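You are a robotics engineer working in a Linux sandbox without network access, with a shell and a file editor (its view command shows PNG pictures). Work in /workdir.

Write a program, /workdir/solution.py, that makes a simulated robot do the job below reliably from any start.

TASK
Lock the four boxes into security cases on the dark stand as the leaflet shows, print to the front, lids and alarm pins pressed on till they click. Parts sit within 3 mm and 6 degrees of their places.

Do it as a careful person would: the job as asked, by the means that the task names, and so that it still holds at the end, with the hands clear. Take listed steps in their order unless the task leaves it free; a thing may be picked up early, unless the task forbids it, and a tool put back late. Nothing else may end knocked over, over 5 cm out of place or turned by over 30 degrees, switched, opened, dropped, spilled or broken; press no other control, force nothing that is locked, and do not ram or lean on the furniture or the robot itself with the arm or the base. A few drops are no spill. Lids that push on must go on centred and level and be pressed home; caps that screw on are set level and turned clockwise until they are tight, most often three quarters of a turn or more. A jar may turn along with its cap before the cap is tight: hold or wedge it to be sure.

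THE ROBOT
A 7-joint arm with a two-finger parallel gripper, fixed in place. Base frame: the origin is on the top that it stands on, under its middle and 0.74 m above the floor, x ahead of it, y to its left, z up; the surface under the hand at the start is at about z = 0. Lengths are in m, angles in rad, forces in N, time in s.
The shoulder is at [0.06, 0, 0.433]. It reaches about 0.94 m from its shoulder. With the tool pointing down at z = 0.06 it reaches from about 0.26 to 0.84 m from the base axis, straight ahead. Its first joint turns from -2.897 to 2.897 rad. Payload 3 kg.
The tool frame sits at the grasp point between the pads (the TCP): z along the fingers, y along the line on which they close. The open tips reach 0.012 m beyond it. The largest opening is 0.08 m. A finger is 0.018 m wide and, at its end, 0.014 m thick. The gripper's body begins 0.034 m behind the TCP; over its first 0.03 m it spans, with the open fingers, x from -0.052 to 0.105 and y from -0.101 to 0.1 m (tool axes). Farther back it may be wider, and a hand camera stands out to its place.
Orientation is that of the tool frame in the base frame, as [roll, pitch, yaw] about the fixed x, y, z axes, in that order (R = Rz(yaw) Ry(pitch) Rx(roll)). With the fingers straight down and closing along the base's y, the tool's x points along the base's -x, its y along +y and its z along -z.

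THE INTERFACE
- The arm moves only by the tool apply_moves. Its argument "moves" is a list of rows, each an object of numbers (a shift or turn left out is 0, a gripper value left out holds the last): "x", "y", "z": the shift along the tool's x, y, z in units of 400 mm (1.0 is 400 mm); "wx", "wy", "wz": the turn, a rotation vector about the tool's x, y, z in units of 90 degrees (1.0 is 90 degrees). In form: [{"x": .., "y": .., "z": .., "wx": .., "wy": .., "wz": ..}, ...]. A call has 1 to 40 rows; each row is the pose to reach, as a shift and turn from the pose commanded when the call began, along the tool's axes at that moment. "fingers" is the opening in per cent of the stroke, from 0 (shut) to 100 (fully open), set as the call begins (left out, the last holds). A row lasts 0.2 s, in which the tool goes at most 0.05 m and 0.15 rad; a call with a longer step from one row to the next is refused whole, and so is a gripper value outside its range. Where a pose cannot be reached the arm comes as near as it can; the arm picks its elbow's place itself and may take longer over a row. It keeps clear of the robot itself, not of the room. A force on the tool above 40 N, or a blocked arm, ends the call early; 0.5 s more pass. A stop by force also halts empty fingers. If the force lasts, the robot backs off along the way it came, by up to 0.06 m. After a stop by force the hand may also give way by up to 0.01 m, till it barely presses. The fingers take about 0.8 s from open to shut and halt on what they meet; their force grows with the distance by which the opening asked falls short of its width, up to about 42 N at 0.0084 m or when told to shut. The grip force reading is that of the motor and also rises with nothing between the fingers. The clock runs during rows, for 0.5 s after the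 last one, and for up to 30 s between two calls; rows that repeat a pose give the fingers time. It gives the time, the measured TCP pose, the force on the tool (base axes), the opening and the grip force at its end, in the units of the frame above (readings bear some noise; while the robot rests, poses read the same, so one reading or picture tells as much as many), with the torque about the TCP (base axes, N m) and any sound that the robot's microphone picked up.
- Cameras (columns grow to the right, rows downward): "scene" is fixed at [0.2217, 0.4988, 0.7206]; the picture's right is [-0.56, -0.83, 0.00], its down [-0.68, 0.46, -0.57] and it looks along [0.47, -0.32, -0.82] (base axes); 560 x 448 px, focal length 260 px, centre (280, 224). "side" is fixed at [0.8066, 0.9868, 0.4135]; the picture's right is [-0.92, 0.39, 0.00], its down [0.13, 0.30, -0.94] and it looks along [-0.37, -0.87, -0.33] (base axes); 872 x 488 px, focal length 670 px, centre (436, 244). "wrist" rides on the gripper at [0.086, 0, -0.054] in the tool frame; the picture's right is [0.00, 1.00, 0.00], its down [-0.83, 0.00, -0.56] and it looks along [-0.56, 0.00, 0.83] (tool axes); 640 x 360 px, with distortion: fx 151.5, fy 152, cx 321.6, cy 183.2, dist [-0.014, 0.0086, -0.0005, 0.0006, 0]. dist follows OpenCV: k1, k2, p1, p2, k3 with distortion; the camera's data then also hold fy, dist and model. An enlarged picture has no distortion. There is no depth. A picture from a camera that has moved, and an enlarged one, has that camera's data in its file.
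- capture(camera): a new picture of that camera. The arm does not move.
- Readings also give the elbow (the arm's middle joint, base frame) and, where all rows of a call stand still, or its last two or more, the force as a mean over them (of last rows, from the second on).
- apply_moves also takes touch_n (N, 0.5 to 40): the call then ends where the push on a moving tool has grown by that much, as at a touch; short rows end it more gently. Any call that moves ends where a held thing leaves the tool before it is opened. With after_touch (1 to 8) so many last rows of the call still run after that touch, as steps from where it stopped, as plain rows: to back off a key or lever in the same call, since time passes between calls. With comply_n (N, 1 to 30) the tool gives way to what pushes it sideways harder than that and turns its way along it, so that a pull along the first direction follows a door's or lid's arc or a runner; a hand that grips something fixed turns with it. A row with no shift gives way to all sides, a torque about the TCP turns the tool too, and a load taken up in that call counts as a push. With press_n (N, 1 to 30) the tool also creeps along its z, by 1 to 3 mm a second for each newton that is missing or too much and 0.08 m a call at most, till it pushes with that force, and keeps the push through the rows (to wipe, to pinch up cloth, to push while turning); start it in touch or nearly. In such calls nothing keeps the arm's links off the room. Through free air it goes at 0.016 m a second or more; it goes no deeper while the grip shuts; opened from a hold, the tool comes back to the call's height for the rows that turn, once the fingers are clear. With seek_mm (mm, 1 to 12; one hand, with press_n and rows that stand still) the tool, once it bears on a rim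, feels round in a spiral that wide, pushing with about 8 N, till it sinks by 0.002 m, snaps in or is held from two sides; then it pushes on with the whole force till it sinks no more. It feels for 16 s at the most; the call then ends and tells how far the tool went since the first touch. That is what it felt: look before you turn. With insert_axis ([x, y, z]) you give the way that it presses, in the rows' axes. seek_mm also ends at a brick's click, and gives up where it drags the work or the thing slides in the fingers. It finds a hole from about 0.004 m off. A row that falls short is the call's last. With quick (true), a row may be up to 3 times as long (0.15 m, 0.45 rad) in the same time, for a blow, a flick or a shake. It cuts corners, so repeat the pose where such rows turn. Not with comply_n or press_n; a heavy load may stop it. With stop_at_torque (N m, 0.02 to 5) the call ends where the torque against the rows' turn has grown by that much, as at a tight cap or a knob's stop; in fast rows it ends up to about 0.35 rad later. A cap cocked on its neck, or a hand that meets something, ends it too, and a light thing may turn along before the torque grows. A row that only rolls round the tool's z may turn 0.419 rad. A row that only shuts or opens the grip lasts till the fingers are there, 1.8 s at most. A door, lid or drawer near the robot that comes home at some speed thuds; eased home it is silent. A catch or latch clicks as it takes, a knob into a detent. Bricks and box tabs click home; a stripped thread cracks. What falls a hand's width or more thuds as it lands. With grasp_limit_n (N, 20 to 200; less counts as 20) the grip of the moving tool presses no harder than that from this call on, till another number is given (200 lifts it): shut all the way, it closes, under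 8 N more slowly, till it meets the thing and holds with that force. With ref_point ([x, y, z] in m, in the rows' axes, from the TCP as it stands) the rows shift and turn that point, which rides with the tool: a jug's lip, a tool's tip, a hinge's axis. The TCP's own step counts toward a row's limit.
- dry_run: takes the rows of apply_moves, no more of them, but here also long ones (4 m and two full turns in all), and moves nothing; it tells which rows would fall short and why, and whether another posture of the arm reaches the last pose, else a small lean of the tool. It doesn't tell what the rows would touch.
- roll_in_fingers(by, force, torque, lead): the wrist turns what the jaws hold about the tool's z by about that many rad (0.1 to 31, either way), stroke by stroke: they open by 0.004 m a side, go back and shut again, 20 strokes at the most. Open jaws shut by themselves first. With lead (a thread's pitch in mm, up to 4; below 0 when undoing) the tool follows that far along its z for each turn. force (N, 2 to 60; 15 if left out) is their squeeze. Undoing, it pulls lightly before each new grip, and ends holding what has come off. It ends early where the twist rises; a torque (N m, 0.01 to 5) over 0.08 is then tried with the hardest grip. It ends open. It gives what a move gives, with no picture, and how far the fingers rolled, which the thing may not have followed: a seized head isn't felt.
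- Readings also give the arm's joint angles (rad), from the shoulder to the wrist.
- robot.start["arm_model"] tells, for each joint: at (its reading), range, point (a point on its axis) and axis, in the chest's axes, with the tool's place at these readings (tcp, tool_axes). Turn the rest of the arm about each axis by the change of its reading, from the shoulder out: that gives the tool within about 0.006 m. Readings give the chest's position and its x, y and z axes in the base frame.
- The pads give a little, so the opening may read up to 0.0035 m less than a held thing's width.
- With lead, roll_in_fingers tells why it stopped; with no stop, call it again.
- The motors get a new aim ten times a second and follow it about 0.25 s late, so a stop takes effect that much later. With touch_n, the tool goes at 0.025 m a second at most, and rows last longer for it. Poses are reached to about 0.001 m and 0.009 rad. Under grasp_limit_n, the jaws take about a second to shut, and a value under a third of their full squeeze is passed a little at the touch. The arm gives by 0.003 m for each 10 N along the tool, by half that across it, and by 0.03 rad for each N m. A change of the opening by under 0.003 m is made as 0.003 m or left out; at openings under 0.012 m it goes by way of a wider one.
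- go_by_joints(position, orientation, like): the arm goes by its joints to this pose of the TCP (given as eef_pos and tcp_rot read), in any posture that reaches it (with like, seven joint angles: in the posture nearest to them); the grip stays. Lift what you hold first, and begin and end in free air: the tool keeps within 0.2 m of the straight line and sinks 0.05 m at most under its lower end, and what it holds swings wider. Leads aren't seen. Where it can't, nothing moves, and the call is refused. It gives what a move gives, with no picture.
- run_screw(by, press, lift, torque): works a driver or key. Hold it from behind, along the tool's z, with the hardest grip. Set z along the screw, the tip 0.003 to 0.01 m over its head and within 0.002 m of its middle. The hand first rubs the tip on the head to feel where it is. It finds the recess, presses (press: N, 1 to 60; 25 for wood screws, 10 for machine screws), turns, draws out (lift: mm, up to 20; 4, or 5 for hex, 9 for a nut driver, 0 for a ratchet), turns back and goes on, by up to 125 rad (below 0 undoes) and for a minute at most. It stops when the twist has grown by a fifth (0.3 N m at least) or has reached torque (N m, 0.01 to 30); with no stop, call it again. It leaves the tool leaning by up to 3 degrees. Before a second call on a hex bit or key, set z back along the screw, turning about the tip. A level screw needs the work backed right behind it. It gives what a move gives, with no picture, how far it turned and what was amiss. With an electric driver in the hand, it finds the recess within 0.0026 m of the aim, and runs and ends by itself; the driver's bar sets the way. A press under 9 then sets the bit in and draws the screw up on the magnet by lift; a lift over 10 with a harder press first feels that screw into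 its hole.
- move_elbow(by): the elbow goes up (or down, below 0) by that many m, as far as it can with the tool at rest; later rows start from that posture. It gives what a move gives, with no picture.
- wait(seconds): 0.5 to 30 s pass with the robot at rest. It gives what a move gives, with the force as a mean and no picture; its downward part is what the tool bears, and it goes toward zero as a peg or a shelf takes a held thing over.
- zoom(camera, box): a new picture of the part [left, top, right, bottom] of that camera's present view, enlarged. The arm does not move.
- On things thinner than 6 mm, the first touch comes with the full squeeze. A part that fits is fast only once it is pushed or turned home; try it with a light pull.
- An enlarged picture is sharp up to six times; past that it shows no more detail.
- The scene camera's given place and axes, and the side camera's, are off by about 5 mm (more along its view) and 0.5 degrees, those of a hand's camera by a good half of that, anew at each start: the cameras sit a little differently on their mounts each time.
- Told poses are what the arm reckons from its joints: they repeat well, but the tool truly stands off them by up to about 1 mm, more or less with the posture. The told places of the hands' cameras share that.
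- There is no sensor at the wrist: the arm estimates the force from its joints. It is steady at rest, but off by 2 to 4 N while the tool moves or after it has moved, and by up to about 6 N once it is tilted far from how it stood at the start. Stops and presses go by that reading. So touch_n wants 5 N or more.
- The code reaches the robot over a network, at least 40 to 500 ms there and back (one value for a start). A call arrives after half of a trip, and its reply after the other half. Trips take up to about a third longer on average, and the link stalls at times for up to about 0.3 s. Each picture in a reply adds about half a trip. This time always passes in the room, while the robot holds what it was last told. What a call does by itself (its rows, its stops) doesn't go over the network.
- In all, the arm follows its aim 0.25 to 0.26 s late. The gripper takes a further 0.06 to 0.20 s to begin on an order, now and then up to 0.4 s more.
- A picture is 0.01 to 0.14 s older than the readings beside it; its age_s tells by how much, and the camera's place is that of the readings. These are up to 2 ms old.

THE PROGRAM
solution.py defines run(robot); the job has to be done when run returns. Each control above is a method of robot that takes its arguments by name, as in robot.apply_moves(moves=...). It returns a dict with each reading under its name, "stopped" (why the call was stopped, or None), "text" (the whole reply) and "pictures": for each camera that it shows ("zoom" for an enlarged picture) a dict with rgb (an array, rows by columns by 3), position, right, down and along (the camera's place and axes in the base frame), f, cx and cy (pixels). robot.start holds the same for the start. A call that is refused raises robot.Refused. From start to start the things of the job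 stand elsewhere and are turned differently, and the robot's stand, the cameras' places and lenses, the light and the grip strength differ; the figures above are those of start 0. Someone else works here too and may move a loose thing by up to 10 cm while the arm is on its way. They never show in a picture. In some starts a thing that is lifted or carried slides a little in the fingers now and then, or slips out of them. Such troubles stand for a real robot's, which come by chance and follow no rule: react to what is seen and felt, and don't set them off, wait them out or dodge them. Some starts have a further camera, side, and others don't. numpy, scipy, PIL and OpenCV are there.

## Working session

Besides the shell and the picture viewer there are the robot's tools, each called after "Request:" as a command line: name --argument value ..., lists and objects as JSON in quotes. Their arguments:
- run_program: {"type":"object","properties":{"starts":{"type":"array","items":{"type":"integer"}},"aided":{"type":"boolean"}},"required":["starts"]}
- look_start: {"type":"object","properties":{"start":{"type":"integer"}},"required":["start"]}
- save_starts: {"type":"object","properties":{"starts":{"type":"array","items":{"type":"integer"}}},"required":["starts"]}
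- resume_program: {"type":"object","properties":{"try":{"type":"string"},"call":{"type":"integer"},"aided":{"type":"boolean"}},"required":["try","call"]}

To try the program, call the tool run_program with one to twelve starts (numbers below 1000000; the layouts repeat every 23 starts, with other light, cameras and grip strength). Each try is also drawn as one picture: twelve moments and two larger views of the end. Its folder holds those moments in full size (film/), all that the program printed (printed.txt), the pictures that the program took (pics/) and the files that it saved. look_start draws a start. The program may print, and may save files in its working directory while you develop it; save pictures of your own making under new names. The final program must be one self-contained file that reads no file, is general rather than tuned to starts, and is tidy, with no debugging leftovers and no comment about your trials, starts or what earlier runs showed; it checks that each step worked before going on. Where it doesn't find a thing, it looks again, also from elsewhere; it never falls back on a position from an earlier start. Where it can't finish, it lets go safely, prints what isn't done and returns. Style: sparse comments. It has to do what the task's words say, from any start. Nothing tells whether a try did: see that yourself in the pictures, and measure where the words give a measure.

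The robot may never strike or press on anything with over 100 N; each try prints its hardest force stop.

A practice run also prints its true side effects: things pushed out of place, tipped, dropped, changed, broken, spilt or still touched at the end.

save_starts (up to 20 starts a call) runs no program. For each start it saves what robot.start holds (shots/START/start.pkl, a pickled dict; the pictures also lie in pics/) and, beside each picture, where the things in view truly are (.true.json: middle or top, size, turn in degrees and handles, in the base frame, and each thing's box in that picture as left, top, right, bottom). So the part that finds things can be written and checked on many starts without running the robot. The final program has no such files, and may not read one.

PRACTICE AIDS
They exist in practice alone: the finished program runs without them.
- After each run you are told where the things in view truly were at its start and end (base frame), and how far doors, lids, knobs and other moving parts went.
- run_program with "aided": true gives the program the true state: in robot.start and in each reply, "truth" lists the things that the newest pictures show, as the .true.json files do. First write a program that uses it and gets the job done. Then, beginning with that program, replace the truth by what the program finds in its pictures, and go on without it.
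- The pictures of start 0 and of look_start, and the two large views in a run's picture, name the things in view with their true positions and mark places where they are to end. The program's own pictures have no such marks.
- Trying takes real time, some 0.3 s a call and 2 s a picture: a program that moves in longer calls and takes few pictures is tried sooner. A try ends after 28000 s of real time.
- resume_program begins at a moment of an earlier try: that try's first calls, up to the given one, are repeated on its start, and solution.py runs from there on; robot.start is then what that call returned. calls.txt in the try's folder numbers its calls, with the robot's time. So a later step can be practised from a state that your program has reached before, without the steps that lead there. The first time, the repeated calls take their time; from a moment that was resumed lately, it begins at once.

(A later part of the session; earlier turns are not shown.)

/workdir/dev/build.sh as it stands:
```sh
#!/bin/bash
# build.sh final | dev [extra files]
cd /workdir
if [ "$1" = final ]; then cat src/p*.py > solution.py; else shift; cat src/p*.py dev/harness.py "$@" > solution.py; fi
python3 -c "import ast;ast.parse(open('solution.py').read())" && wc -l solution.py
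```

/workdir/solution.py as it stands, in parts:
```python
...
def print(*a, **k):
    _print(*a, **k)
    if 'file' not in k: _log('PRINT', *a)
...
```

```bash
cd /workdir; dev/build.sh final; awk 'length>120' solution.py | wc -l; grep -n "open(\|pickle\|imwrite\|truth\|log(" solution.py; grep -n "print(" solution.py; python3 -m pyflakes solution.py 2>&1 | head; python3 -c "
import importlib.util,time
t=time.time()
s=importlib.util.spec_from_file_location('solution','solution.py');m=importlib.util.module_from_spec(s);s.loader.exec_module(m);print('import ok',round(time.time()-t,1))"; cp solution.py bak/solution_final_0600.py; md5sum solution.py; rm -rf __pycache__
```

```text
1964 solution.py
0
1893:                print(f'the {lost.kind.name} is not found')
1941:                print(trouble)
1963:            print(f'Stopped: {error}')
1964:    print(f'Not in place: {job.undone()}.' if job.undone() else 'All four boxes are locked in their cases.')
python3.13: No module named pyflakes
import ok 0.6
61f625f33253e1baccc838d1b27a6705  solution.py
```

Request:
run_program --starts '[300,301,302,303,304,305,306,307,308,309,310,311]'

```text
start 300: the program ran to its end; ended at 905 s after 387 calls; force stops 0; side effects: none; picture: runs/041_start300/film.png
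truly, at the start (base frame, m): security case stand middle [0.429, -0.199, 0.013], turned 178.0 degrees; tall security case middle [0.769, -0.29, 0.055], turned 180.0 degrees; face serum box middle [0.198, -0.323, 0.049], turned -178.0 degrees; tall security case middle [0.644, -0.29, 0.055], turned 180.0 degrees; face serum box middle [0.098, -0.327, 0.049], turned -178.0 degrees; wide security case middle [0.769, -0.21, 0.039], turned 180.0 degrees; whitening strips box middle [0.195, -0.243, 0.033], turned -178.0 degrees; wide security case middle [0.644, -0.21, 0.039], turned 180.0 degrees; whitening strips box middle [0.095, -0.247, 0.033], turned -178.0 degrees; short case lid middle [0.48, -0.436, 0.016], turned 179.0 degrees; alarm pin middle [0.068, -0.183, 0.03], turned -178.0 degrees; short case lid middle [0.355, -0.433, 0.016], turned 179.0 degrees; alarm pin middle [0.118, -0.181, 0.03], turned -178.0 degrees; long case lid middle [0.482, -0.356, 0.016], turned 179.0 degrees; alarm pin middle [0.168, -0.179, 0.03], turned -178.0 degrees; long case lid middle [0.357, -0.353, 0.016], turned 179.0 degrees
truly, at the end (base frame, m): security case stand middle [0.429, -0.199, 0.013], turned 178.0 degrees; tall security case middle [0.487, -0.241, 0.059], turned 179.0 degrees; face serum box middle [0.373, -0.238, 0.057], turned 178.0 degrees; tall security case middle [0.361, -0.237, 0.059], turned 178.0 degrees; face serum box middle [0.498, -0.242, 0.057], turned 179.0 degrees; wide security case middle [0.489, -0.16, 0.043], turned 178.0 degrees; whitening strips box middle [0.374, -0.157, 0.041], turned 177.0 degrees; wide security case middle [0.364, -0.157, 0.043], turned 178.0 degrees; whitening strips box middle [0.501, -0.159, 0.041], turned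 178.0 degrees; short case lid middle [0.361, -0.237, 0.114], turned 179.0 degrees; alarm pin middle [0.462, -0.24, 0.117], turned -141.0 degrees; short case lid middle [0.487, -0.241, 0.114], turned 179.0 degrees; alarm pin middle [0.336, -0.236, 0.117], turned -161.0 degrees; long case lid middle [0.489, -0.16, 0.082], turned 178.0 degrees; alarm pin middle [0.323, -0.155, 0.084], turned -81.0 degrees; long case lid middle [0.364, -0.157, 0.082], turned 177.0 degrees
the part slipped out of the fingers
the part slipped out of the fingers
the part slipped out of the fingers
All four boxes are locked in their cases.

start 301: the program ran to its end; ended at 626 s after 301 calls; force stops 0; side effects: none; picture: runs/041_start301/film.png
truly, at the start (base frame, m): security case stand middle [0.406, -0.212, 0.013], turned -170.0 degrees; tall security case middle [0.773, -0.277, 0.055], turned -174.0 degrees; face serum box middle [0.195, -0.325, 0.049], turned -180.0 degrees; tall security case middle [0.648, -0.29, 0.055], turned -174.0 degrees; face serum box middle [0.095, -0.325, 0.049], turned -180.0 degrees; wide security case middle [0.764, -0.198, 0.039], turned -174.0 degrees; whitening strips box middle [0.195, -0.245, 0.033], turned -180.0 degrees; wide security case middle [0.64, -0.21, 0.039], turned -174.0 degrees; whitening strips box middle [0.095, -0.245, 0.033], turned -180.0 degrees; short case lid middle [0.472, -0.435, 0.016], turned -180.0 degrees; alarm pin middle [0.07, -0.18, 0.03], turned 180.0 degrees; short case lid middle [0.347, -0.436, 0.016], turned -180.0 degrees; alarm pin middle [0.12, -0.18, 0.03], turned -180.0 degrees; long case lid middle [0.472, -0.355, 0.016], turned -180.0 degrees; alarm pin middle [0.17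, -0.18, 0.03], turned -180.0 degrees; long case lid middle [0.347, -0.356, 0.016], turned -180.0 degrees
truly, at the end (base frame, m): security case stand middle [0.406, -0.212, 0.013], turned -170.0 degrees; tall security case middle [0.472, -0.241, 0.059], turned -170.0 degrees; face serum box middle [0.483, -0.24, 0.057], turned -168.0 degrees; tall security case middle [0.348, -0.263, 0.059], turned -170.0 degrees; face serum box middle [0.359, -0.262, 0.057], turned -169.0 degrees; wide security case middle [0.457, -0.162, 0.043], turned -170.0 degrees; whitening strips box middle [0.346, -0.182, 0.041], turned -170.0 degrees; wide security case middle [0.334, -0.184, 0.043], turned -170.0 degrees; whitening strips box middle [0.467, -0.158, 0.041], turned -170.0 degrees; short case lid middle [0.348, -0.263, 0.114], turned -170.0 degrees; alarm pin middle [0.447, -0.246, 0.117], turned -130.0 degrees; short case lid middle [0.472, -0.241, 0.114], turned -170.0 degrees; alarm pin middle [0.323, -0.267, 0.117], turned -171.0 degrees; long case lid middle [0.334, -0.184, 0.082], turned -170.0 degrees; alarm pin middle [0.294, -0.192, 0.084], turned -90.0 degrees; long case lid middle [0.457, -0.162, 0.082], turned -170.0 degrees
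All four boxes are locked in their cases.

start 302: the program ran to its end; ended at 648 s after 324 calls; force stops 0; side effects: none; picture: runs/041_start302/film.png
truly, at the start (base frame, m): security case stand middle [0.493, 0.169, 0.013], turned -133.0 degrees; tall security case middle [0.778, 0.385, 0.055], turned -128.0 degrees; face serum box middle [0.412, -0.054, 0.049], turned -133.0 degrees; tall security case middle [0.702, 0.285, 0.055], turned -128.0 degrees; face serum box middle [0.344, -0.127, 0.049], turned -133.0 degrees; wide security case middle [0.714, 0.433, 0.039], turned -128.0 degrees; whitening strips box middle [0.354, 0.0, 0.033], turned -133.0 degrees; wide security case middle [0.638, 0.334, 0.039], turned -128.0 degrees; whitening strips box middle [0.286, -0.073, 0.033], turned -133.0 degrees; short case lid middle [0.689, 0.059, 0.016], turned -135.0 degrees; alarm pin middle [0.221, -0.047, 0.03], turned -133.0 degrees; short case lid middle [0.6, -0.029, 0.016], turned -135.0 degrees; alarm pin middle [0.255, -0.01, 0.03], turned -133.0 degrees; long case lid middle [0.632, 0.116, 0.016], turned -135.0 degrees; alarm pin middle [0.289, 0.026, 0.03], turned -133.0 degrees; long case lid middle [0.544, 0.027, 0.016], turned -135.0 degrees
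truly, at the end (base frame, m): security case stand middle [0.493, 0.169, 0.013], turned -133.0 degrees; tall security case middle [0.563, 0.185, 0.059], turned -133.0 degrees; face serum box middle [0.485, 0.102, 0.057], turned -132.0 degrees; tall security case middle [0.477, 0.093, 0.059], turned -133.0 degrees; face serum box middle [0.572, 0.192, 0.057], turned -132.0 degrees; wide security case middle [0.504, 0.239, 0.043], turned -133.0 degrees; whitening strips box middle [0.428, 0.156, 0.041], turned -133.0 degrees; wide security case middle [0.419, 0.148, 0.043], turned -133.0 degrees; whitening strips box middle [0.512, 0.248, 0.041], turned -133.0 degrees; short case lid middle [0.477, 0.093, 0.114], turned -133.0 degrees; alarm pin middle [0.476, 0.209, 0.085], turned 67.0 degrees; short case lid middle [0.563, 0.184, 0.114], turned -133.0 degrees; alarm pin middle [0.545, 0.166, 0.117], turned -113.0 degrees; long case lid middle [0.419, 0.148, 0.082], turned -134.0 degrees; alarm pin middle [0.46, 0.075, 0.116], turned -113.0 degrees; long case lid middle [0.504, 0.239, 0.082], turned -133.0 degrees
no clear way for the arm
All four boxes are locked in their cases.

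start 303: the program ran to its end; ended at 570 s after 282 calls; force stops 0; side effects: none; picture: runs/041_start303/film.png
truly, at the start (base frame, m): security case stand middle [0.185, 0.459, 0.013], turned -94.0 degrees; tall security case middle [0.29, 0.819, 0.055], turned -90.0 degrees; face serum box middle [0.325, 0.245, 0.049], turned -90.0 degrees; tall security case middle [0.29, 0.694, 0.055], turned -90.0 degrees; face serum box middle [0.325, 0.145, 0.049], turned -90.0 degrees; wide security case middle [0.21, 0.819, 0.039], turned -90.0 degrees; whitening strips box middle [0.245, 0.245, 0.033], turned -90.0 degrees; wide security case middle [0.21, 0.694, 0.039], turned -90.0 degrees; whitening strips box middle [0.245, 0.145, 0.033], turned -90.0 degrees; short case lid middle [0.43, 0.534, 0.016], turned -98.0 degrees; alarm pin middle [0.18, 0.12, 0.03], turned -90.0 degrees; short case lid middle [0.412, 0.411, 0.016], turned -98.0 degrees; alarm pin middle [0.18, 0.17, 0.03], turned -90.0 degrees; long case lid middle [0.351, 0.546, 0.016], turned -98.0 degrees; alarm pin middle [0.18, 0.22, 0.03], turned -90.0 degrees; long case lid middle [0.333, 0.422, 0.016], turned -98.0 degrees
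truly, at the end (base frame, m): security case stand middle [0.185, 0.459, 0.013], turned -94.0 degrees; tall security case middle [0.23, 0.515, 0.059], turned -94.0 degrees; face serum box middle [0.221, 0.402, 0.057], turned -94.0 degrees; tall security case middle [0.22, 0.391, 0.059], turned -94.0 degrees; face serum box middle [0.232, 0.526, 0.057], turned -93.0 degrees; wide security case middle [0.149, 0.52, 0.043], turned -94.0 degrees; whitening strips box middle [0.142, 0.407, 0.041], turned -95.0 degrees; wide security case middle [0.141, 0.395, 0.043], turned -94.0 degrees; whitening strips box middle [0.15, 0.53, 0.041], turned -94.0 degrees; short case lid middle [0.23, 0.515, 0.114], turned -94.0 degrees; alarm pin middle [0.228, 0.49, 0.117], turned -54.0 degrees; short case lid middle [0.22, 0.391, 0.114], turned -94.0 degrees; alarm pin middle [0.219, 0.366, 0.117], turned -34.0 degrees; long case lid middle [0.149, 0.52, 0.082], turned -94.0 degrees; alarm pin middle [0.146, 0.479, 0.084], turned 5.0 degrees; long case lid middle [0.141, 0.395, 0.082], turned -95.0 degrees
All four boxes are locked in their cases.

start 304: the program ran to its end; ended at 603 s after 298 calls; force stops 0; side effects: none; picture: runs/041_start304/film.png
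truly, at the start (base frame, m): security case stand middle [0.427, -0.194, 0.013], turned 179.0 degrees; tall security case middle [0.765, -0.301, 0.055], turned 179.0 degrees; face serum box middle [0.195, -0.325, 0.049], turned -180.0 degrees; tall security case middle [0.64, -0.3, 0.055], turned 179.0 degrees; face serum box middle [0.095, -0.325, 0.049], turned -180.0 degrees; wide security case middle [0.766, -0.221, 0.039], turned 179.0 degrees; whitening strips box middle [0.195, -0.245, 0.033], turned -180.0 degrees; wide security case middle [0.641, -0.22, 0.039], turned 179.0 degrees; whitening strips box middle [0.095, -0.245, 0.033], turned -180.0 degrees; short case lid middle [0.5, -0.423, 0.016], turned -175.0 degrees; alarm pin middle [0.07, -0.18, 0.03], turned 180.0 degrees; short case lid middle [0.376, -0.433, 0.016], turned -175.0 degrees; alarm pin middle [0.12, -0.18, 0.03], turned -180.0 degrees; long case lid middle [0.494, -0.343, 0.016], turned -175.0 degrees; alarm pin middle [0.17, -0.18, 0.03], turned -180.0 degrees; long case lid middle [0.369, -0.354, 0.016], turned -175.0 degrees
truly, at the end (base frame, m): security case stand middle [0.427, -0.194, 0.013], turned 179.0 degrees; tall security case middle [0.487, -0.235, 0.059], turned 179.0 degrees; face serum box middle [0.497, -0.236, 0.057], turned 180.0 degrees; tall security case middle [0.361, -0.233, 0.059], turned 180.0 degrees; face serum box middle [0.372, -0.234, 0.057], turned 180.0 degrees; wide security case middle [0.487, -0.155, 0.043], turned 179.0 degrees; whitening strips box middle [0.374, -0.153, 0.041], turned -180.0 degrees; wide security case middle [0.362, -0.153, 0.043], turned 180.0 degrees; whitening strips box middle [0.497, -0.155, 0.041], turned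 179.0 degrees; short case lid middle [0.361, -0.233, 0.114], turned 179.0 degrees; alarm pin middle [0.462, -0.235, 0.117], turned -140.0 degrees; short case lid middle [0.487, -0.235, 0.114], turned 180.0 degrees; alarm pin middle [0.336, -0.233, 0.117], turned -161.0 degrees; long case lid middle [0.362, -0.153, 0.082], turned 179.0 degrees; alarm pin middle [0.321, -0.153, 0.084], turned -82.0 degrees; long case lid middle [0.487, -0.155, 0.082], turned 179.0 degrees
All four boxes are locked in their cases.

start 305: the program ran to its end; ended at 636 s after 316 calls; force stops 0; side effects: none; picture: runs/041_start305/film.png
truly, at the start (base frame, m): security case stand middle [0.47, 0.201, 0.013], turned -143.0 degrees; tall security case middle [0.784, 0.374, 0.055], turned -135.0 degrees; face serum box middle [0.403, -0.057, 0.049], turned -135.0 degrees; tall security case middle [0.696, 0.286, 0.055], turned -135.0 degrees; face serum box middle [0.332, -0.127, 0.049], turned -135.0 degrees; wide security case middle [0.728, 0.43, 0.039], turned -135.0 degrees; whitening strips box middle [0.346, 0.0, 0.033], turned -135.0 degrees; wide security case middle [0.639, 0.342, 0.039], turned -135.0 degrees; whitening strips box middle [0.276, -0.071, 0.033], turned -135.0 degrees; short case lid middle [0.686, 0.069, 0.016], turned -140.0 degrees; alarm pin middle [0.212, -0.042, 0.03], turned -135.0 degrees; short case lid middle [0.59, -0.012, 0.016], turned -140.0 degrees; alarm pin middle [0.247, -0.007, 0.03], turned -135.0 degrees; long case lid middle [0.634, 0.13, 0.016], turned -140.0 degrees; alarm pin middle [0.283, 0.028, 0.03], turned -135.0 degrees; long case lid middle [0.538, 0.05, 0.016], turned -140.0 degrees
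truly, at the end (base frame, m): security case stand middle [0.47, 0.201, 0.013], turned -143.0 degrees; tall security case middle [0.542, 0.204, 0.059], turned -143.0 degrees; face serum box middle [0.449, 0.135, 0.057], turned -144.0 degrees; tall security case middle [0.44, 0.128, 0.059], turned -143.0 degrees; face serum box middle [0.551, 0.209, 0.057], turned -144.0 degrees; wide security case middle [0.494, 0.268, 0.043], turned -143.0 degrees; whitening strips box middle [0.403, 0.2, 0.041], turned -143.0 degrees; wide security case middle [0.393, 0.193, 0.043], turned -143.0 degrees; whitening strips box middle [0.503, 0.275, 0.041], turned -144.0 degrees; short case lid middle [0.44, 0.128, 0.114], turned -144.0 degrees; alarm pin middle [0.461, 0.243, 0.085], turned 77.0 degrees; short case lid middle [0.542, 0.203, 0.114], turned -143.0 degrees; alarm pin middle [0.522, 0.189, 0.117], turned -143.0 degrees; long case lid middle [0.393, 0.193, 0.082], turned -143.0 degrees; alarm pin middle [0.42, 0.113, 0.116], turned -123.0 degrees; long case lid middle [0.494, 0.268, 0.082], turned -143.0 degrees
the part slipped out of the fingers
All four boxes are locked in their cases.

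start 306: the program ran to its end; ended at 655 s after 320 calls; force stops 0; side effects: none; picture: runs/041_start306/film.png
truly, at the start (base frame, m): security case stand middle [0.231, 0.478, 0.013], turned -86.0 degrees; tall security case middle [0.293, 0.815, 0.055], turned -95.0 degrees; face serum box middle [0.325, 0.255, 0.049], turned -87.0 degrees; tall security case middle [0.282, 0.691, 0.055], turned -95.0 degrees; face serum box middle [0.33, 0.155, 0.049], turned -87.0 degrees; wide security case middle [0.214, 0.822, 0.039], turned -95.0 degrees; whitening strips box middle [0.245, 0.251, 0.033], turned -87.0 degrees; wide security case middle [0.203, 0.698, 0.039], turned -95.0 degrees; whitening strips box middle [0.25, 0.151, 0.033], turned -87.0 degrees; short case lid middle [0.445, 0.529, 0.016], turned -90.0 degrees; alarm pin middle [0.186, 0.123, 0.03], turned -87.0 degrees; short case lid middle [0.445, 0.404, 0.016], turned -90.0 degrees; alarm pin middle [0.184, 0.173, 0.03], turned -87.0 degrees; long case lid middle [0.365, 0.529, 0.016], turned -90.0 degrees; alarm pin middle [0.181, 0.223, 0.03], turned -87.0 degrees; long case lid middle [0.365, 0.404, 0.016], turned -90.0 degrees
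truly, at the end (base frame, m): security case stand middle [0.231, 0.478, 0.013], turned -86.0 degrees; tall security case middle [0.268, 0.54, 0.059], turned -86.0 degrees; face serum box middle [0.274, 0.426, 0.057], turned -86.0 degrees; tall security case middle [0.275, 0.414, 0.059], turned -86.0 degrees; face serum box middle [0.267, 0.551, 0.057], turned -88.0 degrees; wide security case middle [0.188, 0.535, 0.043], turned -86.0 degrees; whitening strips box middle [0.195, 0.42, 0.041], turned -85.0 degrees; wide security case middle [0.196, 0.409, 0.043], turned -86.0 degrees; whitening strips box middle [0.186, 0.547, 0.041], turned -86.0 degrees; short case lid middle [0.268, 0.54, 0.114], turned -86.0 degrees; alarm pin middle [0.277, 0.39, 0.117], turned -47.0 degrees; short case lid middle [0.275, 0.414, 0.114], turned -86.0 degrees; alarm pin middle [0.27, 0.515, 0.117], turned -27.0 degrees; long case lid middle [0.196, 0.409, 0.083], turned -86.0 degrees; alarm pin middle [0.191, 0.494, 0.084], turned 14.0 degrees; long case lid middle [0.188, 0.535, 0.082], turned -86.0 degrees
the part slipped out of the fingers
All four boxes are locked in their cases.

start 307: the program ran to its end; ended at 754 s after 335 calls; force stops 0; side effects: none; picture: runs/041_start307/film.png
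truly, at the start (base frame, m): security case stand middle [0.412, -0.198, 0.013], turned 168.0 degrees; tall security case middle [0.769, -0.29, 0.055], turned 180.0 degrees; face serum box middle [0.195, -0.325, 0.049], turned -180.0 degrees; tall security case middle [0.644, -0.29, 0.055], turned 180.0 degrees; face serum box middle [0.095, -0.325, 0.049], turned -180.0 degrees; wide security case middle [0.769, -0.21, 0.039], turned 180.0 degrees; whitening strips box middle [0.195, -0.245, 0.033], turned -180.0 degrees; wide security case middle [0.644, -0.21, 0.039], turned 180.0 degrees; whitening strips box middle [0.095, -0.245, 0.033], turned -180.0 degrees; short case lid middle [0.453, -0.429, 0.016], turned 178.0 degrees; alarm pin middle [0.07, -0.18, 0.03], turned 180.0 degrees; short case lid middle [0.328, -0.425, 0.016], turned 178.0 degrees; alarm pin middle [0.12, -0.18, 0.03], turned -180.0 degrees; long case lid middle [0.456, -0.349, 0.016], turned 178.0 degrees; alarm pin middle [0.17, -0.18, 0.03], turned -180.0 degrees; long case lid middle [0.331, -0.345, 0.016], turned 178.0 degrees
truly, at the end (base frame, m): security case stand middle [0.412, -0.198, 0.013], turned 168.0 degrees; tall security case middle [0.461, -0.249, 0.059], turned 168.0 degrees; face serum box middle [0.349, -0.224, 0.057], turned 168.0 degrees; tall security case middle [0.339, -0.222, 0.059], turned 168.0 degrees; face serum box middle [0.474, -0.251, 0.057], turned 168.0 degrees; wide security case middle [0.478, -0.171, 0.043], turned 168.0 degrees; whitening strips box middle [0.367, -0.146, 0.041], turned 167.0 degrees; wide security case middle [0.356, -0.144, 0.043], turned 167.0 degrees; whitening strips box middle [0.489, -0.174, 0.041], turned 168.0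 degrees; short case lid middle [0.339, -0.222, 0.114], turned 168.0 degrees; alarm pin middle [0.314, -0.217, 0.117], turned -113.0 degrees; short case lid middle [0.461, -0.249, 0.114], turned 168.0 degrees; alarm pin middle [0.437, -0.244, 0.117], turned -152.0 degrees; long case lid middle [0.478, -0.171, 0.082], turned 168.0 degrees; alarm pin middle [0.316, -0.135, 0.084], turned -93.0 degrees; long case lid middle [0.356, -0.144, 0.082], turned 167.0 degrees
the part slipped out of the fingers
All four boxes are locked in their cases.

start 308: the program ran to its end; ended at 1481 s after 564 calls; force stops 2, the hardest at 40 N; side effects: none; picture: runs/041_start308/film.png
truly, at the start (base frame, m): security case stand middle [0.275, -0.022, 0.013], turned -143.0 degrees; tall security case middle [0.583, 0.155, 0.055], turned -136.0 degrees; face serum box middle [0.191, -0.269, 0.049], turned -135.0 degrees; tall security case middle [0.494, 0.068, 0.055], turned -136.0 degrees; face serum box middle [0.12, -0.339, 0.049], turned -135.0 degrees; wide security case middle [0.528, 0.213, 0.039], turned -136.0 degrees; whitening strips box middle [0.134, -0.212, 0.033], turned -135.0 degrees; wide security case middle [0.438, 0.125, 0.039], turned -136.0 degrees; whitening strips box middle [0.064, -0.283, 0.033], turned -135.0 degrees; short case lid middle [0.488, -0.12, 0.016], turned -136.0 degrees; alarm pin middle [0.0, -0.255, 0.03], turned -135.0 degrees; short case lid middle [0.398, -0.207, 0.016], turned -136.0 degrees; alarm pin middle [0.035, -0.219, 0.03], turned -135.0 degrees; long case lid middle [0.433, -0.062, 0.016], turned -136.0 degrees; alarm pin middle [0.071, -0.184, 0.03], turned -135.0 degrees; long case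 lid middle [0.343, -0.149, 0.016], turned -136.0 degrees
truly, at the end (base frame, m): security case stand middle [0.278, -0.006, 0.013], turned -142.0 degrees; tall security case middle [0.25, -0.078, 0.059], turned -142.0 degrees; face serum box middle [0.258, -0.072, 0.057], turned -142.0 degrees; tall security case middle [0.35, -0.002, 0.059], turned -142.0 degrees; face serum box middle [0.358, 0.005, 0.057], turned -142.0 degrees; wide security case middle [0.301, 0.061, 0.043], turned -142.0 degrees; whitening strips box middle [0.309, 0.069, 0.041], turned -142.0 degrees; wide security case middle [0.202, -0.016, 0.043], turned -142.0 degrees; whitening strips box middle [0.211, -0.009, 0.041], turned -142.0 degrees; short case lid middle [0.25, -0.078, 0.114], turned -142.0 degrees; alarm pin middle [0.269, 0.036, 0.085], turned -34.0 degrees; short case lid middle [0.35, -0.002, 0.114], turned -141.0 degrees; alarm pin middle [0.331, -0.017, 0.117], turned -44.0 degrees; long case lid middle [0.202, -0.016, 0.082], turned -143.0 degrees; alarm pin middle [0.23, -0.094, 0.116], turned -79.0 degrees; long case lid middle [0.301, 0.061, 0.082], turned -142.0 degrees
the stand is not where it was
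the part slipped out of the fingers
Not in place: 1 x pin.

start 309: the program ran to its end; ended at 548 s after 286 calls; force stops 0; side effects: none; picture: runs/041_start309/film.png
truly, at the start (base frame, m): security case stand middle [0.463, 0.178, 0.013], turned -139.0 degrees; tall security case middle [0.783, 0.357, 0.055], turned -140.0 degrees; face serum box middle [0.403, -0.057, 0.049], turned -135.0 degrees; tall security case middle [0.687, 0.276, 0.055], turned -140.0 degrees; face serum box middle [0.332, -0.127, 0.049], turned -135.0 degrees; wide security case middle [0.731, 0.418, 0.039], turned -140.0 degrees; whitening strips box middle [0.346, 0.0, 0.033], turned -135.0 degrees; wide security case middle [0.636, 0.337, 0.039], turned -140.0 degrees; whitening strips box middle [0.276, -0.071, 0.033], turned -135.0 degrees; short case lid middle [0.685, 0.068, 0.016], turned -141.0 degrees; alarm pin middle [0.212, -0.042, 0.03], turned -135.0 degrees; short case lid middle [0.588, -0.01, 0.016], turned -141.0 degrees; alarm pin middle [0.247, -0.007, 0.03], turned -135.0 degrees; long case lid middle [0.635, 0.131, 0.016], turned -141.0 degrees; alarm pin middle [0.283, 0.028, 0.03], turned -135.0 degrees; long case lid middle [0.538, 0.052, 0.016], turned -141.0 degrees
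truly, at the end (base frame, m): security case stand middle [0.463, 0.178, 0.013], turned -139.0 degrees; tall security case middle [0.535, 0.187, 0.059], turned -139.0 degrees; face serum box middle [0.448, 0.112, 0.057], turned -139.0 degrees; tall security case middle [0.44, 0.105, 0.059], turned -138.0 degrees; face serum box middle [0.543, 0.195, 0.057], turned -139.0 degrees; wide security case middle [0.48, 0.247, 0.043], turned -138.0 degrees; whitening strips box middle [0.396, 0.172, 0.041], turned -139.0 degrees; wide security case middle [0.387, 0.164, 0.043], turned -139.0 degrees; whitening strips box middle [0.49, 0.255, 0.041], turned -138.0 degrees; short case lid middle [0.44, 0.105, 0.114], turned -138.0 degrees; alarm pin middle [0.516, 0.171, 0.117], turned -119.0 degrees; short case lid middle [0.535, 0.187, 0.114], turned -139.0 degrees; alarm pin middle [0.422, 0.088, 0.117], turned -119.0 degrees; long case lid middle [0.387, 0.164, 0.082], turned -139.0 degrees; alarm pin middle [0.356, 0.137, 0.084], turned -60.0 degrees; long case lid middle [0.48, 0.247, 0.082], turned -139.0 degrees
All four boxes are locked in their cases.

start 310: the program ran to its end; ended at 566 s after 285 calls; force stops 0; side effects: none; picture: runs/041_start310/film.png
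truly, at the start (base frame, m): security case stand middle [0.421, -0.204, 0.013], turned 171.0 degrees; tall security case middle [0.768, -0.295, 0.055], turned -179.0 degrees; face serum box middle [0.195, -0.325, 0.049], turned -180.0 degrees; tall security case middle [0.643, -0.298, 0.055], turned -179.0 degrees; face serum box middle [0.095, -0.325, 0.049], turned -180.0 degrees; wide security case middle [0.766, -0.215, 0.039], turned -179.0 degrees; whitening strips box middle [0.195, -0.245, 0.033], turned -180.0 degrees; wide security case middle [0.641, -0.218, 0.039], turned -179.0 degrees; whitening strips box middle [0.095, -0.245, 0.033], turned -180.0 degrees; short case lid middle [0.498, -0.429, 0.016], turned -180.0 degrees; alarm pin middle [0.07, -0.18, 0.03], turned 180.0 degrees; short case lid middle [0.373, -0.429, 0.016], turned -180.0 degrees; alarm pin middle [0.12, -0.18, 0.03], turned -180.0 degrees; long case lid middle [0.498, -0.349, 0.016], turned -180.0 degrees; alarm pin middle [0.17, -0.18, 0.03], turned -180.0 degrees; long case lid middle [0.373, -0.349, 0.016], turned -180.0 degrees
truly, at the end (base frame, m): security case stand middle [0.421, -0.204, 0.013], turned 171.0 degrees; tall security case middle [0.473, -0.253, 0.059], turned 171.0 degrees; face serum box middle [0.362, -0.236, 0.057], turned 171.0 degrees; tall security case middle [0.349, -0.234, 0.059], turned 172.0 degrees; face serum box middle [0.484, -0.254, 0.057], turned 171.0 degrees; wide security case middle [0.485, -0.174, 0.043], turned 171.0 degrees; whitening strips box middle [0.373, -0.155, 0.041], turned 171.0 degrees; wide security case middle [0.362, -0.154, 0.043], turned 171.0 degrees; whitening strips box middle [0.496, -0.176, 0.041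], turned 171.0 degrees; short case lid middle [0.349, -0.234, 0.114], turned 172.0 degrees; alarm pin middle [0.325, -0.23, 0.117], turned -129.0 degrees; short case lid middle [0.473, -0.253, 0.114], turned 171.0 degrees; alarm pin middle [0.321, -0.147, 0.085], turned -89.0 degrees; long case lid middle [0.485, -0.174, 0.082], turned 171.0 degrees; alarm pin middle [0.445, -0.168, 0.084], turned -88.0 degrees; long case lid middle [0.362, -0.154, 0.082], turned 171.0 degrees
All four boxes are locked in their cases.

start 311: the program ran to its end; ended at 594 s after 274 calls; force stops 0; side effects: none; picture: runs/041_start311/film.png
truly, at the start (base frame, m): security case stand middle [0.422, -0.202, 0.013], turned 163.0 degrees; tall security case middle [0.769, -0.29, 0.055], turned 180.0 degrees; face serum box middle [0.199, -0.325, 0.049], turned 180.0 degrees; tall security case middle [0.644, -0.29, 0.055], turned 180.0 degrees; face serum box middle [0.099, -0.324, 0.049], turned 180.0 degrees; wide security case middle [0.769, -0.21, 0.039], turned 180.0 degrees; whitening strips box middle [0.199, -0.245, 0.033], turned 180.0 degrees; wide security case middle [0.644, -0.21, 0.039], turned 180.0 degrees; whitening strips box middle [0.099, -0.244, 0.033], turned 180.0 degrees; short case lid middle [0.479, -0.445, 0.016], turned -180.0 degrees; alarm pin middle [0.074, -0.179, 0.03], turned 180.0 degrees; short case lid middle [0.354, -0.445, 0.016], turned -180.0 degrees; alarm pin middle [0.124, -0.179, 0.03], turned 180.0 degrees; long case lid middle [0.479, -0.365, 0.016], turned -180.0 degrees; alarm pin middle [0.174, -0.179, 0.03], turned 180.0 degrees; long case lid middle [0.354, -0.365, 0.016], turned -180.0 degrees
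truly, at the end (base frame, m): security case stand middle [0.422, -0.202, 0.013], turned 163.0 degrees; tall security case middle [0.468, -0.257, 0.059], turned 163.0 degrees; face serum box middle [0.479, -0.261, 0.057], turned 163.0 degrees; tall security case middle [0.348, -0.221, 0.059], turned 163.0 degrees; face serum box middle [0.359, -0.225, 0.057], turned 163.0 degrees; wide security case middle [0.491, -0.181, 0.043], turned 163.0 degrees; whitening strips box middle [0.381, -0.149, 0.041], turned 163.0 degrees; wide security case middle [0.371, -0.145, 0.043], turned 163.0 degrees; whitening strips box middle [0.502, -0.183, 0.041], turned 163.0 degrees; short case lid middle [0.348, -0.221, 0.114], turned 163.0 degrees; alarm pin middle [0.332, -0.133, 0.085], turned -78.0 degrees; short case lid middle [0.468, -0.257, 0.114], turned 163.0 degrees; alarm pin middle [0.324, -0.214, 0.117], turned -157.0 degrees; long case lid middle [0.371, -0.145, 0.082], turned 164.0 degrees; alarm pin middle [0.452, -0.169, 0.084], turned -77.0 degrees; long case lid middle [0.491, -0.181, 0.082], turned 163.0 degrees
All four boxes are locked in their cases.
```

View /workdir/runs/041_start308/film.png

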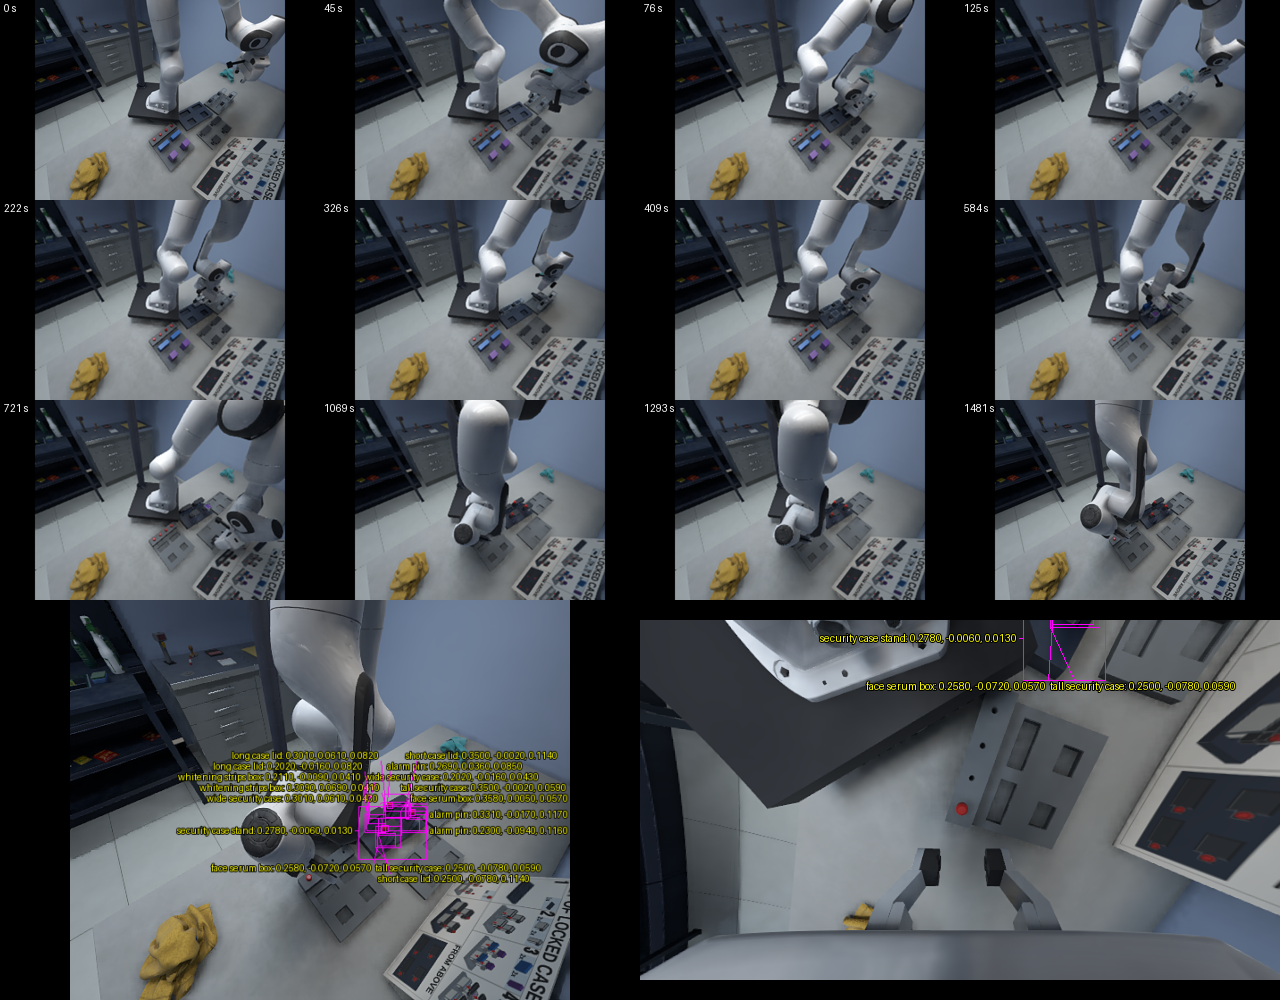

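```bash
cd /workdir/runs/041_start308; ls; ls pics | wc -l; cat printed.txt; head -5 calls.txt | cut -c1-300; wc -l calls.txt; grep -n -i "stop" calls.txt | cut -c1-250 | head -40
```

```text
calls.txt
film
film.png
pics
printed.txt
solution.py
254
the stand is not where it was
the part slipped out of the fingers
Not in place: 1 x pin.
1 2.0 s apply_moves
2 13.3 s zoom
3 20.9 s zoom
4 26.8 s zoom
5 32.6 s go_by_joints
558 calls.txt
```

```bash
cd /workdir/runs/041_start308; awk '{printf "%s:%s:%s  ", $1,$2,substr($4,1,2)} NR%10==0{print ""}' calls.txt | tail -32; echo; ls pics | tail -90 | tr '\n' ' '; ls film; cat printed.txt | wc
```

```text
241:579.1:ap  242:579.3:zo  243:581.6:ap  244:583.8:ap  245:586.1:ap  246:587.2:ap  247:588.4:ap  248:588.6:zo  249:596.3:ap  250:599.7:go  
251:600.9:ap  252:601.1:zo  253:602.8:ap  254:604.3:ap  255:605.9:ap  256:607.9:ap  257:613.0:go  258:615.9:go  259:617.8:go  260:619.6:go  
261:619.8:zo  262:622.2:ap  263:624.3:ap  264:626.5:ap  265:627.8:ap  266:629.1:ap  267:629.2:zo  268:638.6:go  269:638.7:zo  270:640.2:ap  
271:641.7:ap  272:642.7:ap  273:645.1:ap  274:648.3:go  275:650.1:go  276:651.9:go  277:653.4:ap  278:653.5:zo  279:656.6:ap  280:658.7:ap  
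281:659.9:ap  282:661.0:ap  283:662.1:ap  284:663.3:ap  285:666.6:ap  286:670.7:go  287:672.2:ap  288:672.3:zo  289:673.9:ap  290:675.5:ap  
291:677.1:ap  292:679.1:ap  293:681.2:go  294:681.6:zo  295:683.9:ap  296:685.9:ap  297:687.2:ap  298:688.2:ap  299:689.3:ap  300:690.7:ap  
301:695.2:ap  302:697.3:go  303:698.5:ap  304:698.7:zo  305:700.1:ap  306:701.8:ap  307:703.4:ap  308:705.5:ap  309:707.5:go  310:707.7:zo  
311:710.3:ap  312:712.6:ap  313:713.9:ap  314:714.9:ap  315:716.0:ap  316:717.2:ap  317:721.4:go  318:722.5:ap  319:722.6:zo  320:724.3:ap  
321:726.0:ap  322:727.7:ap  323:733.9:ap  324:736.2:go  325:738.6:go  326:740.5:ap  327:740.6:zo  328:743.9:ap  329:746.1:ap  330:747.4:ap  
331:748.4:ap  332:749.5:ap  333:750.7:ap  334:782.8:ap  335:785.6:go  336:788.2:go  337:790.7:ap  338:790.9:zo  339:792.3:ap  340:793.9:ap  
341:795.2:ap  342:802.2:ap  343:806.1:go  344:809.7:go  345:811.2:ap  346:811.4:zo  347:814.4:ap  348:816.6:ap  349:818.5:ap  350:819.8:ap  
351:820.8:ap  352:821.9:ap  353:823.1:ap  354:854.2:ap  355:857.8:go  356:859.0:ap  357:859.2:zo  358:860.6:ap  359:862.2:ap  360:863.5:ap  
361:865.2:ap  362:868.2:go  363:868.4:zo  364:871.2:ap  365:873.5:ap  366:875.3:ap  367:876.6:ap  368:877.6:ap  369:878.7:ap  370:880.0:ap  
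371:907.8:ap  372:913.8:go  373:915.3:ap  374:915.4:zo  375:916.8:ap  376:918.5:ap  377:919.7:ap  378:921.5:ap  379:924.8:go  380:925.0:zo  
381:927.9:ap  382:930.2:ap  383:932.0:ap  384:933.3:ap  385:934.4:ap  386:935.8:ap  387:937.1:ap  388:960.2:ap  389:963.6:go  390:965.1:ap  
391:965.2:zo  392:966.6:ap  393:968.3:ap  394:969.4:ap  395:971.6:ap  396:975.2:go  397:975.4:zo  398:977.4:ap  399:979.7:ap  400:981.5:ap  
401:982.6:ap  402:983.9:ap  403:984.0:zo  404:1014.7:go  405:1014.9:zo  406:1016.1:ap  407:1017.6:ap  408:1018.8:ap  409:1020.4:ap  410:1021.7:go  
411:1021.9:zo  412:1023.8:ap  413:1026.0:ap  414:1027.9:ap  415:1028.9:ap  416:1030.2:ap  417:1030.4:zo  418:1060.5:go  419:1060.6:zo  420:1061.8:ap  
421:1063.5:ap  422:1064.5:ap  423:1066.1:ap  424:1067.1:go  425:1067.2:zo  426:1069.2:ap  427:1071.5:ap  428:1073.3:ap  429:1074.4:ap  430:1075.7:ap  
431:1075.8:zo  432:1106.8:go  433:1107.0:zo  434:1108.2:ap  435:1110.0:ap  436:1111.2:ap  437:1112.9:ap  438:1113.8:go  439:1114.0:zo  440:1115.9:ap  
441:1118.0:ap  442:1119.8:ap  443:1120.9:ap  444:1122.2:ap  445:1122.3:zo  446:1153.3:go  447:1153.4:zo  448:1154.6:ap  449:1156.3:ap  450:1157.5:ap  
451:1159.1:ap  452:1160.1:go  453:1160.2:zo  454:1162.3:ap  455:1164.5:ap  456:1166.4:ap  457:1167.4:ap  458:1168.7:ap  459:1168.9:zo  460:1199.8:go  
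461:1200.0:zo  462:1201.2:ap  463:1203.1:ap  464:1204.3:ap  465:1205.9:ap  466:1206.9:go  467:1207.0:zo  468:1209.0:ap  469:1211.2:ap  470:1213.1:ap  
471:1214.3:ap  472:1215.6:ap  473:1215.8:zo  474:1246.7:go  475:1246.9:zo  476:1248.1:ap  477:1249.7:ap  478:1251.2:ap  479:1252.9:ap  480:1253.8:go  
481:1254.0:zo  482:1256.0:ap  483:1258.2:ap  484:1260.1:ap  485:1261.1:ap  486:1262.4:ap  487:1262.5:zo  488:1293.5:go  489:1293.6:zo  490:1294.8:ap  
491:1296.5:ap  492:1297.8:ap  493:1299.4:ap  494:1300.3:go  495:1300.5:zo  496:1302.5:ap  497:1304.7:ap  498:1306.6:ap  499:1307.6:ap  500:1308.9:ap  
501:1309.1:zo  502:1334.6:go  503:1334.8:zo  504:1336.0:ap  505:1337.8:ap  506:1339.0:ap  507:1340.6:ap  508:1341.6:go  509:1341.7:zo  510:1343.6:ap  
511:1345.8:ap  512:1347.7:ap  513:1348.7:ap  514:1350.0:ap  515:1350.2:zo  516:1377.4:go  517:1377.6:zo  518:1378.8:ap  519:1380.4:ap  520:1381.5:ap  
521:1383.1:ap  522:1384.4:go  523:1384.5:zo  524:1386.3:ap  525:1388.6:ap  526:1390.4:ap  527:1391.5:ap  528:1392.8:ap  529:1392.9:zo  530:1419.4:go  
531:1419.5:zo  532:1420.7:ap  533:1422.4:ap  534:1423.6:ap  535:1425.2:ap  536:1426.5:go  537:1426.7:zo  538:1428.5:ap  539:1430.8:ap  540:1432.7:ap  
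541:1433.9:ap  542:1435.2:ap  543:1435.4:zo  544:1463.5:go  545:1463.7:zo  546:1464.9:ap  547:1466.3:ap  548:1467.6:ap  549:1469.2:ap  550:1470.5:go  
551:1470.7:zo  552:1472.4:ap  553:1474.5:ap  554:1476.3:ap  555:1477.4:ap  556:1478.7:ap  557:1478.8:zo  558:1480.8:ap  
354_zoom.json 354_zoom.png 364_zoom.json 364_zoom.png 372_zoom.json 372_zoom.png 384_zoom.json 384_zoom.png 393_zoom.json 393_zoom.png 405_zoom.json 405_zoom.png 411_zoom.json 411_zoom.png 423_zoom.json 423_zoom.png 429_zoom.json 429_zoom.png 441_zoom.json 441_zoom.png 447_zoom.json 447_zoom.png 453_zoom.json 453_zoom.png 456_zoom.json 456_zoom.png 462_zoom.json 462_zoom.png 468_zoom.json 468_zoom.png 470_zoom.json 470_zoom.png 476_zoom.json 476_zoom.png 483_zoom.json 483_zoom.png 485_zoom.json 485_zoom.png 491_zoom.json 491_zoom.png 497_zoom.json 497_zoom.png 500_zoom.json 500_zoom.png 506_zoom.json 506_zoom.png 512_zoom.json 512_zoom.png 514_zoom.json 514_zoom.png 520_zoom.json 520_zoom.png 527_zoom.json 527_zoom.png 529_zoom.json 529_zoom.png 535_zoom.json 535_zoom.png 541_zoom.json 541_zoom.png 544_zoom.json 544_zoom.png 550_zoom.json 550_zoom.png 556_zoom.json 556_zoom.png 558_zoom.json 558_zoom.png 564_zoom.json 564_zoom.png 570_zoom.json 570_zoom.png 573_zoom.json 573_zoom.png 579_zoom.json 579_zoom.png 585_zoom.json 585_zoom.png 587_zoom.json 587_zoom.png 593_zoom.json 593_zoom.png 599_zoom.json 599_zoom.png 602_zoom.json 602_zoom.png 608_zoom.json 608_zoom.png 614_zoom.json 614_zoom.png 00_0s.png
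01_45s.png
02_76s.png
03_125s.png
04_222s.png
05_326s.png
06_409s.png
07_584s.png
08_721s.png
09_1069s.png
10_1293s.png
11_1481s.png
      3      20      89
```

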